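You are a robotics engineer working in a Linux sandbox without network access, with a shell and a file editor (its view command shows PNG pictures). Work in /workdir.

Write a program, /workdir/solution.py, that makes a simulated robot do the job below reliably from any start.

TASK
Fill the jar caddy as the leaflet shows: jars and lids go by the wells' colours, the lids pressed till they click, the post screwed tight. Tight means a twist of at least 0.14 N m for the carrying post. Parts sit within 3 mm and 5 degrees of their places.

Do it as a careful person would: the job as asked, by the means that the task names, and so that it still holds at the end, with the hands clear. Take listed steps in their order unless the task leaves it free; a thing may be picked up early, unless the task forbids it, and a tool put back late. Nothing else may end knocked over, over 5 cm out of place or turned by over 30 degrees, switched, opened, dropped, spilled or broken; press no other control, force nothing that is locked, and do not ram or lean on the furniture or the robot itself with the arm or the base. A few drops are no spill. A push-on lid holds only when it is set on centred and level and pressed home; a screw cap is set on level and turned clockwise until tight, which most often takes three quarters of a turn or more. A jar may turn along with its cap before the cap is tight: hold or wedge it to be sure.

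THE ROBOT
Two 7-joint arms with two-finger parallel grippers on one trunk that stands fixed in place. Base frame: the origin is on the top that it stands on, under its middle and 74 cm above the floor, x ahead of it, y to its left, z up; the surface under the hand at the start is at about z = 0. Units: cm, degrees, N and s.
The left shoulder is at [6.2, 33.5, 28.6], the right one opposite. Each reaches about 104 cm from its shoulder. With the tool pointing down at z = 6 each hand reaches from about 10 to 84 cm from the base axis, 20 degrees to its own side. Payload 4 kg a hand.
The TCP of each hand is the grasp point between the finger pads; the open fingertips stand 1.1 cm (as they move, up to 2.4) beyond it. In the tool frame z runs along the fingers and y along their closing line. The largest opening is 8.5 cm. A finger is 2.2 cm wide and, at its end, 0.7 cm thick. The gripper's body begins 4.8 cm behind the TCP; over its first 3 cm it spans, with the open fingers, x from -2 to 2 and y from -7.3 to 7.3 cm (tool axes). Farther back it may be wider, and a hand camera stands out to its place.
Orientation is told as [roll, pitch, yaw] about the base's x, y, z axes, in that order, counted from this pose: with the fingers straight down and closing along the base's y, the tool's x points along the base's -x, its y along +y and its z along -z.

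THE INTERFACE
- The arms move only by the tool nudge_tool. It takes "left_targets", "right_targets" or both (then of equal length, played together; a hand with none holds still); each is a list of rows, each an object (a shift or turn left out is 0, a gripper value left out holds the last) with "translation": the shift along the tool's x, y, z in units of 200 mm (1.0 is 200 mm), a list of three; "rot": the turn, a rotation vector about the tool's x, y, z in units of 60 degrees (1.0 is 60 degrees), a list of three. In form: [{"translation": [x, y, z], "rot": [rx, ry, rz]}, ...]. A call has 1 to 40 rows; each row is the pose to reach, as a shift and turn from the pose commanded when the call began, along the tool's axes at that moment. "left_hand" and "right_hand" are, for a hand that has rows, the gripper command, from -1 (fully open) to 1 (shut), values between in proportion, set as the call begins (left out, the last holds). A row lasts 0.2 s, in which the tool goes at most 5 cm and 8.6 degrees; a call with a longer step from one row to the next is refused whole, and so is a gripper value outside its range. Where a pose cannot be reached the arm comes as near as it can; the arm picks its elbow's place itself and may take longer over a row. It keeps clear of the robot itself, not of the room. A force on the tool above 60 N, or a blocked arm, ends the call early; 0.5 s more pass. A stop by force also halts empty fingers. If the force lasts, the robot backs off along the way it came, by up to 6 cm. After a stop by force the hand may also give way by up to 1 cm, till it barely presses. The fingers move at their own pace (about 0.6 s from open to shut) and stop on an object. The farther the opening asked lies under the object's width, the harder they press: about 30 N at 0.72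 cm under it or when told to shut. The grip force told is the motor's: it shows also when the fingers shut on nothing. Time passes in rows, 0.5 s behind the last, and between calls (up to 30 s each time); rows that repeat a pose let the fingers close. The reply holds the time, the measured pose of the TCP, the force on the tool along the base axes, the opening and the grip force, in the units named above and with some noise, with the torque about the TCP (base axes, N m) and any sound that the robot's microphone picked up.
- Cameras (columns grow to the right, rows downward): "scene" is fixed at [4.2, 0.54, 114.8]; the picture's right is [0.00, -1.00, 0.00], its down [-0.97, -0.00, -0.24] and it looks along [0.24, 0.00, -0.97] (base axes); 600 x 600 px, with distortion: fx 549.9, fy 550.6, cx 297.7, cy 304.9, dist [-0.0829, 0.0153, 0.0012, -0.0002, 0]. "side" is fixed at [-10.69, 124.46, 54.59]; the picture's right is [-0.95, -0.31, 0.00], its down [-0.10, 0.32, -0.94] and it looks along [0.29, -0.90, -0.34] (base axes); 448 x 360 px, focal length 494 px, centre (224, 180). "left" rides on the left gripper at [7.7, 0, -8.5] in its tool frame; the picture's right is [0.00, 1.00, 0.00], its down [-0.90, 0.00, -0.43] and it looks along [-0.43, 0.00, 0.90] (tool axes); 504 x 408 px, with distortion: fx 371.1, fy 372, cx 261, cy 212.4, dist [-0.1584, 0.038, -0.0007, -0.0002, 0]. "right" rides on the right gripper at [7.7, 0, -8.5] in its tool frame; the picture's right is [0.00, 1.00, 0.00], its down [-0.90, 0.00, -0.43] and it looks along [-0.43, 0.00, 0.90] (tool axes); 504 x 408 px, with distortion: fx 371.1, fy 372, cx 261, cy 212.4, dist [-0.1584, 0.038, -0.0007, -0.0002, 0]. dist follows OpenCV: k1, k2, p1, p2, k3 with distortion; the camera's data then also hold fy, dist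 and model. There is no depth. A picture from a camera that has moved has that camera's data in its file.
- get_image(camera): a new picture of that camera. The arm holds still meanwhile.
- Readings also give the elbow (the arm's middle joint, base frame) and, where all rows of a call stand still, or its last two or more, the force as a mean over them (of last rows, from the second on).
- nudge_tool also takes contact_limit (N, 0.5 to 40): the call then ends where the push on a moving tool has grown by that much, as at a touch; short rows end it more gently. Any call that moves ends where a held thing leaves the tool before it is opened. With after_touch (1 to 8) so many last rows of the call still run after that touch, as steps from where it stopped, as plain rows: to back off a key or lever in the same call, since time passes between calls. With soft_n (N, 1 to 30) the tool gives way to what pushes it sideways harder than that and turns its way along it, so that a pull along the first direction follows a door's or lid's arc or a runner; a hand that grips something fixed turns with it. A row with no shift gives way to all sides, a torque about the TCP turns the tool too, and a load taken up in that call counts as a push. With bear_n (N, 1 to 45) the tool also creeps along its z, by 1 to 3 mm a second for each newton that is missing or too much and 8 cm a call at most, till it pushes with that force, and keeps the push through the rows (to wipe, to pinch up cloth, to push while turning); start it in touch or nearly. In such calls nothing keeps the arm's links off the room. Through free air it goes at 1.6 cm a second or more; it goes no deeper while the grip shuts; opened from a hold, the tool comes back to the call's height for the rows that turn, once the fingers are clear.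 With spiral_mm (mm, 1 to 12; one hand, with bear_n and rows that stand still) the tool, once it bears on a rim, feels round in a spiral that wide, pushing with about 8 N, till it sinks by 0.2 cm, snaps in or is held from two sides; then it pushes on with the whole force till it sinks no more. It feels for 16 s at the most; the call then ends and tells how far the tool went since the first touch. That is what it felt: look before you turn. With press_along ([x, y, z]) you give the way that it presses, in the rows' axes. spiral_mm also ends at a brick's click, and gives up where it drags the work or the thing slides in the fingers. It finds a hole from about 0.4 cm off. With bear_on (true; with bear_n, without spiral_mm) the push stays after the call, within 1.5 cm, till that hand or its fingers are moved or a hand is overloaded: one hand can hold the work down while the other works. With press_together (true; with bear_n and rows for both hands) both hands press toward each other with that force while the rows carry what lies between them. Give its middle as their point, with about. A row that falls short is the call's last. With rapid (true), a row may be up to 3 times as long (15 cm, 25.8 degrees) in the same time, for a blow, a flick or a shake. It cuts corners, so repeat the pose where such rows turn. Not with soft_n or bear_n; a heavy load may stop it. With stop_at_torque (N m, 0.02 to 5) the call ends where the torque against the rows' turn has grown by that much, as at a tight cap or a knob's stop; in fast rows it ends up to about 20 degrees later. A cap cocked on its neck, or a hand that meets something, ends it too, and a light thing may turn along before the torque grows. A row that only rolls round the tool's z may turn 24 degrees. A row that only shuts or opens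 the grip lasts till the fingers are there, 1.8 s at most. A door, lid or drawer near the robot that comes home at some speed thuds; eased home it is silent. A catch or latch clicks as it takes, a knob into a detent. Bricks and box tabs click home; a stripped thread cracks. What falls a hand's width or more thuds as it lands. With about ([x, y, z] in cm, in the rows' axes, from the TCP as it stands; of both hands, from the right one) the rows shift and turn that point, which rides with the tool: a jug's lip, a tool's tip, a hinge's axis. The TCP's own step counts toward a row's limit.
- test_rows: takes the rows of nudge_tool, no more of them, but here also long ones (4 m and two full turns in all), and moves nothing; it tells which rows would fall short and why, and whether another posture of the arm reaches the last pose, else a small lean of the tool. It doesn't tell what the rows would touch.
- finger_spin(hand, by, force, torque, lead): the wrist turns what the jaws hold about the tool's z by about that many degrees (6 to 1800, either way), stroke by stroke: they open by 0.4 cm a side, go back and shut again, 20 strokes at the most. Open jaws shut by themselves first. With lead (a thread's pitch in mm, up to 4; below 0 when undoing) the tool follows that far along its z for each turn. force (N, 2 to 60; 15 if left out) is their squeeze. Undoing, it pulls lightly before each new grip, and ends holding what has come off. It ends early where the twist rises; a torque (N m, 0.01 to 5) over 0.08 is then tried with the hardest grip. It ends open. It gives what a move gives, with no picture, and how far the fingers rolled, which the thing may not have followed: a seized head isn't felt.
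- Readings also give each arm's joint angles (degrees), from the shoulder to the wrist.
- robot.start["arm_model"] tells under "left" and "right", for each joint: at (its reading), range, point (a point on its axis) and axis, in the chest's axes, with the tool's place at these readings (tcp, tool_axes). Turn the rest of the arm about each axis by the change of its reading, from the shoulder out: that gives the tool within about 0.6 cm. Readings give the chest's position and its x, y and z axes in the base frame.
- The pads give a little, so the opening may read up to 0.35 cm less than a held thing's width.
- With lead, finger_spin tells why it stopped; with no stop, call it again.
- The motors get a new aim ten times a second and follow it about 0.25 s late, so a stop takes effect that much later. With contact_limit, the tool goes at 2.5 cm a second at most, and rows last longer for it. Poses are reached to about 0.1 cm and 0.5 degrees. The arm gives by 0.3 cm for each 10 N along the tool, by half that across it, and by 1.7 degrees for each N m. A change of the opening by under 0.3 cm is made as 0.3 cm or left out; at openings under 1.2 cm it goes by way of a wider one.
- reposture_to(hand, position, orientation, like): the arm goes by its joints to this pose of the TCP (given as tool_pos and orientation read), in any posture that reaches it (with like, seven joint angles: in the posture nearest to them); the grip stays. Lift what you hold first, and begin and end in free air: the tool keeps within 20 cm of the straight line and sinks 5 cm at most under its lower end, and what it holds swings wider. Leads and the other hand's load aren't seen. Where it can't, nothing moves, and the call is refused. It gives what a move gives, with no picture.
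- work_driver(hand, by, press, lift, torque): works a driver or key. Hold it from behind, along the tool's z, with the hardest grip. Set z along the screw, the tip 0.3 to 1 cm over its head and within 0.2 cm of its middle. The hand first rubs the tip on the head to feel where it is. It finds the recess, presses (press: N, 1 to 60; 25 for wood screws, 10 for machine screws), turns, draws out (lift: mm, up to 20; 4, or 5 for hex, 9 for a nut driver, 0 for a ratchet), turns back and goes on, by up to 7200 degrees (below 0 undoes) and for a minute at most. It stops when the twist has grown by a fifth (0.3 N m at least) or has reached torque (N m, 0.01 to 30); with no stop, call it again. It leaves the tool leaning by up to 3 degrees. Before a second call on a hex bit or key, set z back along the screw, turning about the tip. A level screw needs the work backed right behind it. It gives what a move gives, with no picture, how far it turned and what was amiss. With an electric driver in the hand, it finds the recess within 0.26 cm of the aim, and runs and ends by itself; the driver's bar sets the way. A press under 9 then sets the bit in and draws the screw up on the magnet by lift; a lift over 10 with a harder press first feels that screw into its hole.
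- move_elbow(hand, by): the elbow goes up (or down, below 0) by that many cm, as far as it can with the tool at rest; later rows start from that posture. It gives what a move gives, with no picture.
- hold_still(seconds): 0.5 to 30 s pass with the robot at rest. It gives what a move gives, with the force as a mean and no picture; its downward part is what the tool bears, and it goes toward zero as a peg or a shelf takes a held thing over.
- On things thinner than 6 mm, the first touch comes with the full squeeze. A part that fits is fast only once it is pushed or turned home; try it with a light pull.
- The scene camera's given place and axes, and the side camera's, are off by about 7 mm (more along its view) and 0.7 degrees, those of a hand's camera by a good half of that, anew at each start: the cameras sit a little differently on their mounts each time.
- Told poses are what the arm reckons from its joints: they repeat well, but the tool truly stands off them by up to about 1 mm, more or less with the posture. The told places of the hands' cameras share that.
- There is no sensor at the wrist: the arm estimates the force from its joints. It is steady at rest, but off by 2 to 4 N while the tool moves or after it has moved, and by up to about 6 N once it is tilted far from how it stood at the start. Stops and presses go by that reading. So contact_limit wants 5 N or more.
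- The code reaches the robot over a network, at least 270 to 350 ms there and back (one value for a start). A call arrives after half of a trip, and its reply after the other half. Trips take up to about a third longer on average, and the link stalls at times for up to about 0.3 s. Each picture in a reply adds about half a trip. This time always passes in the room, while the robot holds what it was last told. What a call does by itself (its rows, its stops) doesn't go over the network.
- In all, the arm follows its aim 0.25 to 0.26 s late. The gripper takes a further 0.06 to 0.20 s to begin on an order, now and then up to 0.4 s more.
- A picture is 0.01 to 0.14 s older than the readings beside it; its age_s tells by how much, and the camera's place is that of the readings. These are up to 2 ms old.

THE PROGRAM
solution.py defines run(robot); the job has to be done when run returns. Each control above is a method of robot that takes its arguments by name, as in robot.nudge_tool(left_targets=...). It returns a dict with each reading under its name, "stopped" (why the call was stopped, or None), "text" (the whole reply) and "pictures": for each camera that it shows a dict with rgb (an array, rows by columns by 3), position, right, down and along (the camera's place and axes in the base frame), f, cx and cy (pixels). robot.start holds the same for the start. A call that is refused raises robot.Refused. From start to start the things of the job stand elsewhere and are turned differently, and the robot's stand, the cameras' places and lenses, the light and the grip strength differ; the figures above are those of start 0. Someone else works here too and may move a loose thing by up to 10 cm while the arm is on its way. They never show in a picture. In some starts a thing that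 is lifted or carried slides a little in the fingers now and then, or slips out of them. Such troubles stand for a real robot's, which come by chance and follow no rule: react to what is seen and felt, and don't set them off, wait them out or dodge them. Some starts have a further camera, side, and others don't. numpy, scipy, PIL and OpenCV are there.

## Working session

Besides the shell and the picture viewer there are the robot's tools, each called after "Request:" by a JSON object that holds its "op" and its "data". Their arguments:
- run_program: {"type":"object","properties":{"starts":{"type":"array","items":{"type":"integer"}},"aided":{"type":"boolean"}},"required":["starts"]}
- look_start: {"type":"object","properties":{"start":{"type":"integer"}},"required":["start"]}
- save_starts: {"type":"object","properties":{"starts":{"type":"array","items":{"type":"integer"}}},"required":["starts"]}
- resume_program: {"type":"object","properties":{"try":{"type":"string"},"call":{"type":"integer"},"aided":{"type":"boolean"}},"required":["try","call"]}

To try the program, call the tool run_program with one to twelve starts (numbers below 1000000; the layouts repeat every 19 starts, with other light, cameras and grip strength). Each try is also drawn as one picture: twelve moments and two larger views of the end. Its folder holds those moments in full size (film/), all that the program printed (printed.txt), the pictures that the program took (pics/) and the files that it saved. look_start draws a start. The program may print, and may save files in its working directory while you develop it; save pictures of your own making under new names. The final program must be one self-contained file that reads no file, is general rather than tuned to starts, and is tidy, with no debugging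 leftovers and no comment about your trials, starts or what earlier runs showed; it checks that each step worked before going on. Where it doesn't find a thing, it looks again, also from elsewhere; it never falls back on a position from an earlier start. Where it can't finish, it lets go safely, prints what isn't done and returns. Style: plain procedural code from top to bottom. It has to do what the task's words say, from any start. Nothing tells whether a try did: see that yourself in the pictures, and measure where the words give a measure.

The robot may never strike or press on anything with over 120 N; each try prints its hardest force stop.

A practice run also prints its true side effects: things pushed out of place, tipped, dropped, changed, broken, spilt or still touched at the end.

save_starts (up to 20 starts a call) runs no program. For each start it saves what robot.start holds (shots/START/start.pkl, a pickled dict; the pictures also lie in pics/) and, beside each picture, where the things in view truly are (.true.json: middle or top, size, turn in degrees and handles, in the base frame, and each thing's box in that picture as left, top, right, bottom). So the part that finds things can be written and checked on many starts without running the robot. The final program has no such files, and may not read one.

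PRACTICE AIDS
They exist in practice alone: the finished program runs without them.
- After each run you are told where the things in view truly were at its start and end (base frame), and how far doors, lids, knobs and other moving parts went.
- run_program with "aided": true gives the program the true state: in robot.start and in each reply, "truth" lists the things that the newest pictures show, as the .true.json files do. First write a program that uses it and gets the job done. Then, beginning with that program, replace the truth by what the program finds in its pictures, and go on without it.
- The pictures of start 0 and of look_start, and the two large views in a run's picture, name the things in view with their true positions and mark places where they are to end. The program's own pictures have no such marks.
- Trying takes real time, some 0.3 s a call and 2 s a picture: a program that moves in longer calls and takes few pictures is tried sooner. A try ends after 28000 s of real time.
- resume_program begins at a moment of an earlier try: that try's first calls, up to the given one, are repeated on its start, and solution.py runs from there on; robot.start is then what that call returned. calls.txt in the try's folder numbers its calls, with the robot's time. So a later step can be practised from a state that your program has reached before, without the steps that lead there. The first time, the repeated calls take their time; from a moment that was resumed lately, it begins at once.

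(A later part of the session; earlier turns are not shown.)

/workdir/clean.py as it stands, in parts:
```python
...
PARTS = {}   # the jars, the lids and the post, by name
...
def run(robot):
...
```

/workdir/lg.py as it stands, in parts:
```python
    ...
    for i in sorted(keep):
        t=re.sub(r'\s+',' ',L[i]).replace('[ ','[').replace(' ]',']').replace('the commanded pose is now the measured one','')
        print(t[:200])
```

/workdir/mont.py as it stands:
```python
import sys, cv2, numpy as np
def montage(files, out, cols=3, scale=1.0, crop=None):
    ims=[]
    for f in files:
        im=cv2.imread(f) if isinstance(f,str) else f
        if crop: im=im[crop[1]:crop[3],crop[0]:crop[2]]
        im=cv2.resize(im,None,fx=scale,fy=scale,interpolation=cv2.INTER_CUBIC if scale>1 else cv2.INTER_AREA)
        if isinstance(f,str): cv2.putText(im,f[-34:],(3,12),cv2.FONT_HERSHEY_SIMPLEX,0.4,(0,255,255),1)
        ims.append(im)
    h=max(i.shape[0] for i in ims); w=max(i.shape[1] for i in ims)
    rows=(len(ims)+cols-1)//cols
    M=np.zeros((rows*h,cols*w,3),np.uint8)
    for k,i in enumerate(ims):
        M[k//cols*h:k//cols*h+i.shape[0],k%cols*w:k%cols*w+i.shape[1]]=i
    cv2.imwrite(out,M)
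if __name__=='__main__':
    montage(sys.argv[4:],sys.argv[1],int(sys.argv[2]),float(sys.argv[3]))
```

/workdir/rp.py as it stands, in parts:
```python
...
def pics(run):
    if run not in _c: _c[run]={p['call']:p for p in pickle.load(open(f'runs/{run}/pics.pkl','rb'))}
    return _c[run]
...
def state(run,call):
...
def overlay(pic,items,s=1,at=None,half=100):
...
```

```bash
cd /workdir; f(){ sed -E 's/\s+/ /g; s/\[ /[/g; s/ \]/]/g; s/the commanded pose is now the measured one//' runs/$1/log.txt; }; f 016_start21 | awk '$1>=785' | cut -c1-200; echo ======; f 016_start4 | grep -B3 -A3 "free way" | cut -c1-170; echo =====;  f 016_start4 | sed -n '/PLAN post/,$p' | grep -vE " caddy " | cut -c1-180
```

```text
787 2247.9 caddy 0.70 [0.12 0.09 -0.27]
787 2247.9 find [('post', array([50.91, -32.53, 1.86]))]
787 2247.9 PLAN post right 90 to [39.05 -20.54 1.95] [0.71 0.71 0.06] from [50.91 -32.53 1.86] [-0.77 0.64 0.07] room 2.5/5.6 2.5
790 2260.0 track post 0.95 [0.09 0.01 0.] 
794 2268.0 carry from [43.48 -26.12 3.97]
796 2272.6 DROP post [45.51 -29.52 7.61] [-0.01 0.98 0.19]
798 2277.2 LOST post [45.44 -19.7 9.46]
798 2277.2 !! nudge_tool the post slipped out None
798 2277.2 PRINT the post slipped out
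806 2301.1 caddy 0.61 [-0.02 0.06 0.04]
806 2301.1 find [('post', array([45.83, -28.71, 1.9]))]
806 2301.1 PLAN post right -55 to [41.5 -16.56 0.8] [0. 0. 1.] from [45.83 -28.71 1.9] [0.01 1. 0.07] room 1.4/3.4 2.2
809 2312.4 track post 1.17 [-0.15 0.05 0.] 
813 2320.5 carry from [45.75 -22.28 3.86]
816 2330.4 held z 13.7 [0.09 0. 0.1] 0.2 w 1.2 
818 2336.7 feel 0.17 True [2.5, -1.1, -0.6]
820 2340.3 PLAN post right 0 final from [41.45 -16.54 0.8] [0. 0. 1.] room 8.3/5.6 4.1
825 2349.2 track post 1.23 [-0.08 -0.31 0.] 
829 2356.9 carry from [41.35 -16.86 11.59]
832 2361.2 held z 21.0 [0.04 0. -0.05] 0.2 w 3.48 
832 2361.2 caddy 0.85 [-0.25 -0.12 0.07]
834 2367.6 feel 0.13 True [-1.6, 1.6, 1.1]
835 2431.3 finger_spin {'hand': 'right', 'by': 1800, 'force': 20, 'torque': 0.25, 'lead': 1.25} None None [36.45, 7.57, 13.95] [-1.7, -0.6, 0.5] [0.06, -0.16, -0.09] 900.0
836 2487.0 finger_spin {'hand': 'right', 'by': 1800, 'force': 20, 'torque': 0.25, 'lead': 1.25} None the twist at the wrist rose to the torque asked for [36.45, 7.56, 13.98] [-1.9, 0.0, 1.8] [-0.17, -
840 2495.7 feel 0.10 True [-1.2, -0.1, 2.5]
849 2531.8 caddy 0.94 [0.13 -0.04 0.23]
849 2531.8 inspected
850 2537.2 PRINT Not done: purple lid
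850 2537.2 END cpu 443
======
230 623.9 caddy 0.87 [-0.01 -0.01 0.03]
232 632.1 feel 0.10 True [1.2, 1.5, 2.4]
234 635.8 PLAN purple jar left -35 final from [4.12 23.54 0.] [0. 0. 1.] room 1.3/6.4 0.6
235 638.3 PRINT there is no free way
235 638.3 PLAN purple jar left -50 to [35.5 26.31 0.8] [0. 0. 1.] from [4.12 23.54 0.] [0. 0. 1.] room 0.6/5.1 6.3
238 643.3 track purple jar 0.98 [0.01 -0.09 0.] err [0.04 0.04 0.] tilt 0/0
242 651.6 carry from [4.8 22.86 4.59]
--
457 1160.3 held z 7.5 [-0.02 -0. -0.05] 0.1 w 4.51 
459 1166.8 feel -0.03 True [-0.1, -2.9, 1.5]
462 1172.3 PLAN orange lid right 46 to [38.5 -27.7 0.8] [0. 0. 1.] from [39.04 -28.31 3.07] [-0.71 0.71 0.] room 2.0/6.7 1.1
463 1175.0 PRINT there is no free way
463 1175.0 PLAN orange lid left 46 to [38.5 -27.7 0.8] [0. 0. 1.] from [39.04 -28.31 3.07] [-0.71 0.71 0.] room 2.0/6.7 1.1
469 1193.0 track orange lid 0.79 [-0.17 0.08 0.] 
469 1193.0 track black lid 0.50 [-0.05 0.04 0.] err [-0.02 0.13 0.] tilt 0/0
=====
586 1458.4 PLAN post right -55 to [35.5 -21.68 0.8] [0. 0. 1.] from [39.32 -37.88 1.93] [0.39 -0.92 -0.02] room 0.8/3.4 3.8
590 1472.5 track post 0.99 [-0.14 -0.04 0.] 
594 1480.7 carry from [41.63 -43.91 3.36]
596 1482.0 !! reposture_to reposture_to was refused: it found no way there; nothing moved None
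596 1482.0 PRINT reposture_to was refused: it found no way there; nothing moved
596 1482.0 carry from [41.64 -43.9 7.56]
598 1487.8 DROP post [45. -27.87 9.] [-0.88 -0.47 0.08]
600 1492.5 LOST post [36.27 -32.61 9.87]
600 1492.5 !! nudge_tool the post slipped out None
600 1492.5 PRINT the post slipped out
608 1517.3 find [('post', array([45.28, -24.7 , 1.9]))]
608 1517.3 PLAN post right -90 to [36.05 -25.64 1.95] [0.71 0.71 0.06] from [45.28 -24.7 1.9] [-0.8 -0.59 0.07] room 2.3/3.4 2.4
611 1524.3 track post 0.93 [-0.1 0.15 0.] 
615 1532.6 carry from [42.5 -26.63 4.11]
618 1543.3 held z 7.6 [-0.05 -0. -0.] 0.4 w 1.2 
620 1549.7 feel 0.08 True [-1.5, -1.0, 0.6]
622 1553.3 PLAN post right -55 to [35.5 -29.19 0.8] [0. 0. 1.] from [36.03 -25.63 1.95] [0.71 0.71 0.06] room 1.5/3.4 3.8
625 1559.0 track post 0.96 [-0.03 0.26 0.] 
629 1567.1 carry from [40.6 -21.07 3.99]
632 1578.3 held z 10.7 [0.07 -0. 0.08] 0.1 w 1.2 
634 1584.5 feel 0.08 True [-0.1, -2.2, 1.6]
636 1588.2 PLAN post right 0 final from [35.53 -29.16 0.8] [0. 0. 1.] room 9.6/5.6 4.1
639 1593.5 track post 1.11 [0.03 0.12 0.] 
643 1601.3 carry from [35.56 -29.01 11.54]
645 1605.2 LOST post [37.95 -14.16 20.69]
645 1605.2 !! reposture_to the post slipped out stopped (right hand): the held thing left the tool; 
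645 1605.2 PRINT the post slipped out
652 1632.4 find [('post', array([41.37, -16.84, 1.93]))]
652 1632.4 PLAN post right 90 to [34.55 -25.66 1.95] [0.71 0.71 0.06] from [41.37 -16.84 1.93] [0.73 0.69 -0.02] room 1.6/3.4 2.4
655 1639.2 track post 1.18 [-0.03 0.01 0.] 
659 1647.2 carry from [44. -14.35 3.75]
662 1650.7 held z 10.6 [-0.06 0. 0.04] 0.1 w 1.15 
664 1657.4 feel -0.05 True [-1.8, -1.1, 1.7]
666 1661.0 PLAN post right -55 to [34. -21.7 0.8] [0. 0. 1.] from [34.53 -25.69 1.95] [0.71 0.71 0.06] room 1.5/3.4 1.8
669 1674.2 track post 0.88 [0.02 0.03 0.] 
673 1682.3 carry from [38.99 -21.14 4.04]
676 1693.4 held z 10.7 [0.17 -0. -0.11] 1.0 w 1.15 
678 1699.4 feel 0.16 True [-0.6, -2.7, 1.5]
680 1703.2 PLAN post right 0 final from [33.98 -21.73 0.8] [0. 0. 1.] room 8.3/5.6 4.1
683 1708.7 track post 1.10 [0.14 -0.04 0.] 
687 1716.2 carry from [34.16 -21.77 11.54]
688 1717.8 LOST post [34.04 -21.74 19.75]
688 1717.8 !! nudge_tool the post slipped out stopped in row 4 (right hand): the held thing left the tool; 
688 1717.8 PRINT the post slipped out
695 1744.3 find [('post', array([33.98, -21.53, 0.8]))]
695 1744.3 PLAN post right 0 final from [33.98 -21.53 0.8] [0. 0. 1.] room 8.2/5.6 4.1
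698 1749.4 track post 1.14 [0.04 -0. 0.] 
702 1757.1 carry from [33.95 -21.53 11.54]
705 1761.5 held z 21.0 [0.03 0. 0.] 0.2 w 3.48 
707 1768.0 feel 0.07 True [-1.6, -2.6, 1.9]
708 1835.3 finger_spin {'hand': 'right', 'by': 1800, 'force': 20, 'torque': 0.25, 'lead': 1.25} None None [31.92, 2.57, 14.03] [-0.9, -0.9, 0.5] [0.19, 0.08, 0.05] 940.0
709 1889.3 finger_spin {'hand': 'right', 'by': 1800, 'force': 20, 'torque': 0.25, 'lead': 1.25} None the twist at the wrist rose to the torque asked for [31.9, 2.59, 14.02] [-1.3, 
713 1897.9 feel 0.06 True [-2.5, -2.2, 1.1]
722 1933.0 inspected
723 1938.8 END cpu 102
```

```bash
cd /workdir; f(){ sed -E 's/\s+/ /g; s/\[ /[/g; s/ \]/]/g; s/the commanded pose is now the measured one//' runs/$1/log.txt; }; f 016_start30 | awk '$1>=780' | grep -vE " caddy " | cut -c1-150 | head -60; f 016_start21 | awk '$1>=359 && $1<=392' | cut -c1-150
```

```text
780 1792.1 PLAN orange lid right -12 final from [34.5 -21.62 0.8] [0. 0. 1.] room 1.1/6.7 2.1
783 1798.7 track orange lid 0.87 [0.04 0.16 0.] 
788 1809.6 PRINT the fingers didn't get hold of the orange lid
789 1811.5 PLAN orange lid right -12 final from [34.54 -21.45 0.8] [0. 0. 1.] room 1.1/6.7 2.1
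792 1814.7 track orange lid 0.61 [5.99 4.75 2.3] 
792 1814.7 PLAN orange lid right 90 to [37.7 -17.95 3.08] [1. 0. 0.] from [40.53 -16.7 3.1] [0.25 -0.97 0.] room 0.4/6.7 3.3
795 1825.0 track orange lid 0.84 [0.57 0.52 -2.3] 
795 1825.0 PLAN orange lid right 12 final from [41.1 -16.18 0.8] [0. 0. 1.] room 1.1/6.7 1.5
798 1831.5 track orange lid 0.86 [-0.11 -0.07 0.] 
802 1839.8 carry from [40.78 -16.16 3.57]
805 1844.5 held z 12.6 [-0.45 -0. 0.14] 22.5 w 4.47 
805 1844.5 carry from [46.01 15.22 12.58]
808 1850.1 held z 12.7 [0.09 0. -0.] 0.5 w 4.47 
810 1855.4 feel 1.15 True [0.0, -0.3, -1.0]
811 1860.0 nudge_tool {'bear_n': 10, 'spiral_mm': 4} None stopped in row 3 (right hand): it sank and bears again, or is held from two sides;  [46.22, 
812 1861.4 carry from [46.2 15.35 12.62]
814 1866.5 DROP orange lid [45.53 14.89 12.23] [0.44 0.19 0.88]
816 1871.0 LOST orange lid [45.89 15.03 12.92]
816 1871.0 !! nudge_tool the orange lid slipped out None
816 1871.0 PRINT the orange lid slipped out
825 1902.3 find [('orange lid', None)]
859 1997.2 find [('orange lid', array([39.69, 13.54, 5.4]))]
859 1997.2 LOST orange lid [40.48 13.7 5.4]
859 1997.2 PRINT there is no way to take the orange lid
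917 2184.3 find [('orange lid', array([38.66, 13.33, 7.41]))]
917 2184.3 PLAN orange lid left -12 final from [38.66 13.33 7.41] [0.5 0.14 0.85] room 1.0/6.7 1.7
921 2224.6 track orange lid 0.61 [1.07 0.25 -2.01] 
921 2224.6 LOST orange lid [40.52 13.71 5.4]
921 2224.6 PRINT there is no way to take the orange lid
921 2224.6 PRINT the orange lid wasn't found
928 2250.5 find [('orange lid', None)]
961 2341.8 find [('orange lid', array([39.7 , 13.53, 5.4]))]
961 2341.8 PLAN blue lid left -12 final from [11.7 -21.39 0.] [0. 0. 1.] room 1.1/6.7 1.2
965 2375.0 track blue lid 0.92 [0.01 -0.08 0.] err [-0.09 -0.07 0.] tilt 0/0
969 2383.2 carry from [11.92 -21.34 2.78]
972 2393.8 held z 12.5 [0.03 0. 0.13] 1.1 w 4.53 err [-0. -0. -0.03] tilt 1/0
974 2400.3 feel -0.00 True [-0.7, -0.2, -0.3]
978 2408.8 feel 0.10 True [-0.1, -1.2, -1.0]
979 2411.3 nudge_tool {'bear_n': 45} snap None [43.99, 8.92, 10.27] [-9.8, 6.8, 45.1] 
983 2415.9 PLAN black lid left 0 final from [32. -13.04 0.8] [0. 0. 1.] room 1.3/6.7 1.7
986 2421.0 track black lid 0.86 [0.02 -0.03 0.] err [-0.09 -0.07 0.] tilt 0/0
990 2429.2 carry from [31.99 -13.07 3.47]
992 2434.5 DROP black lid [37.45 -6.22 12.45] [0.2 0.53 0.83]
994 2438.9 LOST black lid [37.66 -5.78 13.11]
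994 2438.9 !! nudge_tool the black lid slipped out None
994 2438.9 PRINT the black lid slipped out
1002 2467.9 find [('black lid', array([27.71, -5.66, 1.6]))]
1002 2467.9 PLAN black lid right 134 to [33.07 -14.07 3.07] [-0.71 0.71 0.] from [27.71 -5.66 1.6] [0. 0. -1.] room -0.3/6.0 1.8
1005 2480.3 track black lid 0.76 [0.09 0.08 0.] err [0.1 0.22 0.] tilt 180/180
1009 2489.2 carry from [28.26 -6.39 2.74]
1011 2490.8 !! reposture_to reposture_to was refused: it found no way there; nothing moved None
1011 2490.8 PRINT reposture_to was refused: it found no way there; nothing moved
1011 2490.8 carry from [28.26 -6.42 9.84]
1013 2492.7 !! reposture_to reposture_to was refused: it found no way there; nothing moved None
1013 2492.7 PRINT reposture_to was refused: it found no way there; nothing moved
1013 2492.7 carry from [28.27 -6.42 9.81]
1015 2494.6 !! reposture_to reposture_to was refused: it found no way there; nothing moved None
1015 2494.6 PRINT reposture_to was refused: it found no way there; nothing moved
1015 2494.6 carry from [28.33 -6.4 11.55]
1017 2496.5 !! reposture_to reposture_to was refused: it found no way there; nothing moved None
359 921.7 caddy 0.77 [0.42 -0.22 -0.05]
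359 921.7 find [('orange lid', array([32.67, -8.73, 0.85]))]
359 921.7 PLAN orange lid right 12 final from [32.67 -8.73 0.85] [-0.05 0.28 0.96] room 0.9/6.7 1.3
362 934.8 track orange lid 0.84 [0.17 -0.05 0.] 
366 943.0 carry from [32.67 -8.2 3.54]
369 947.0 held z 12.6 [0. 0. 0.] 0.0 w 4.52 
369 947.0 caddy 0.87 [-0.03 0.06 -0.16]
371 950.4 feel 2.87 True [-1.5, 0.1, 0.8]
372 951.6 carry from [32.25 -2.37 15.06]
375 954.0 held z 12.6 [0. 0. 0.] 0.0 w 4.52 
375 954.0 caddy 0.87 [-0.02 -0.01 -0.02]
377 957.4 feel 2.76 True [-1.7, 0.2, 0.4]
378 958.6 carry from [32.25 -2.42 14.82]
381 961.0 held z 12.5 [0. 0. 0.] 0.0 w 4.52 
381 961.0 caddy 0.87 [-0. 0.01 -0.]
383 964.6 feel 2.28 True [-0.8, 0.6, -1.1]
384 965.8 PRINT the orange lid didn't go in
384 965.8 carry from [32.27 -2.32 14.31]
387 968.8 held z 8.4 [0. 0. 0.] 0.0 w 4.52 
389 973.0 feel 1.31 True [-1.1, 0.0, 1.3]
391 976.9 PLAN orange lid right 0 final from [22.03 4.45 0.] [0. 0. 1.] room 1.4/6.7 1.4
```

```bash
cd /workdir; export OMP_NUM_THREADS=1 OPENBLAS_NUM_THREADS=1; for r in runs/016_*; do echo $r $(grep -c DROP $r/log.txt) $(grep -c "left the tool" $r/log.txt); done; grep -B4 "left the tool" runs/016_start21/log.txt | cut -c1-150; sed -n '/^811 /p' runs/016_start30/log.txt; cat > m.py <<'E'
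# montage of chosen pictures: run:call[:name[:half]]
from rp import *
ims=[]
for a in sys.argv[2:]:
    run,c,*rest=a.split(':'); run=run if '_' in run else RUN+'_start'+run if (RUN:=os.environ.get('R')) else run
    c=min(k for k in pics(run) if k>=int(c)); pic,d=state(run,c)
    items=[(p,p['foot'],p['axis']) for p in C.PARTS.values() if p['foot'] is not None and not p['placed']]
    im=overlay(pic,items)
    cv2.putText(im,f"{run[4:]} {c} {pic['eye'].round()}",(3,16),0,.55,(0,255,255),2); ims.append(im)
montage(ims,'v/a.png',int(sys.argv[1]),.8)
E
R=016 python m.py 3 21:357 21:362 21:369 21:521 21:523 21:525 30:798 30:805 30:808 30:821 30:823 30:825
```

```text
runs/016_start20 4 0
runs/016_start21 7 1
runs/016_start26 5 0
runs/016_start30 5 0
runs/016_start4 6 4
runs/016_start6 5 1
770 2169.1 PLAN post right -90 to [ 39.05 -20.57   1.95] [0.71 0.71 0.06] from [ 51.75 -37.75   1.1 ] [-0.83 -0.55  0.07] room 1.5/3.4 2.4
773 2202.8   track post 0.77 [ 0.09 -0.11  0.  ] 
777 2210.9   carry from [ 48.95 -39.69   3.22]
779 2217.7   LOST post [ 42.44 -24.07   6.05]
779 2217.7 !! reposture_to the post slipped out stopped (right hand): the held thing left the tool; the commanded pose is now the measured one
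811 1860.0    nudge_tool {'bear_n': 10, 'spiral_mm': 4} None stopped in row 3 (right hand): it sank and bears again, or is held from two sides; the commanded pose is now the measured one [46.22, 15.35, 9.61] [0.4, 0.0, -0.8]  
```

View /workdir/v/a.png

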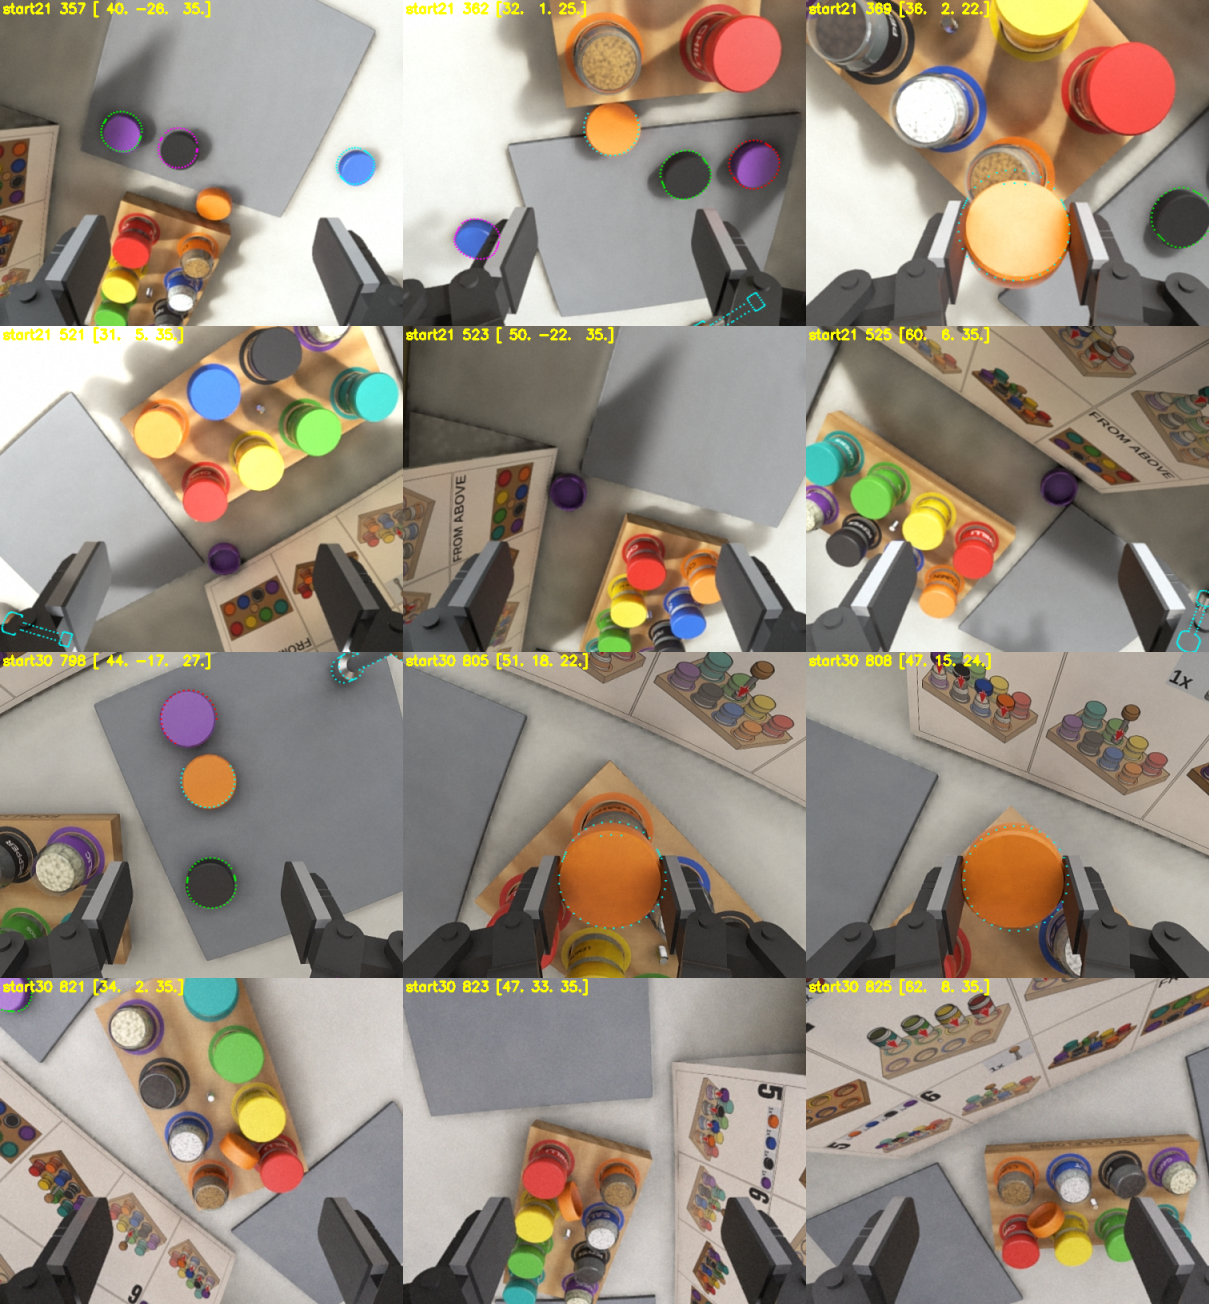

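```bash
cd /workdir; ls; wc -l src/*; cat build.py
```

```text
build.py
cal0.npy
cal0.py
cal1.pkl
cal1.py
clean.py
col1.pkl
col1.py
cover.py
dl.py
ed.py
kin.py
leaf.py
leaf2.py
lg.py
m.py
m1.py
m2.py
mont.py
pics
room.pkl
rp.py
runs
shots
solution.py
src
start0
sv.py
t1.py
t10.py
t2.py
t3.py
t4.py
t5.py
t6.py
t7.py
t8.py
t9.py
u1.py
u2.py
u3.py
u4.py
u5.py
u6.py
u7.py
u8.py
v
w1.py
w2.py
w3.py
w4.py
w5.py
w6.py
w7.py
w8.py
world.pkl
xlib.py
  187 src/a_base.py
   58 src/arm0.py
  631 src/b_vision.py
  268 src/c_plan.py
  243 src/d_move.py
  322 src/e_task.py
   56 src/z_dev.py
   21 src/z_drop.py
 1786 total
import sys,glob
parts=sorted(glob.glob('/workdir/src/[a-y]_*.py'))
text=''.join(open(p).read() for p in parts).rstrip()+'\n'
open('/workdir/clean.py','w').write(text)
if len(sys.argv)>1:
    open('/workdir/solution.py','w').write(text+''.join(open('/workdir/src/'+a).read() for a in sys.argv[1:] if a!='final'))
```

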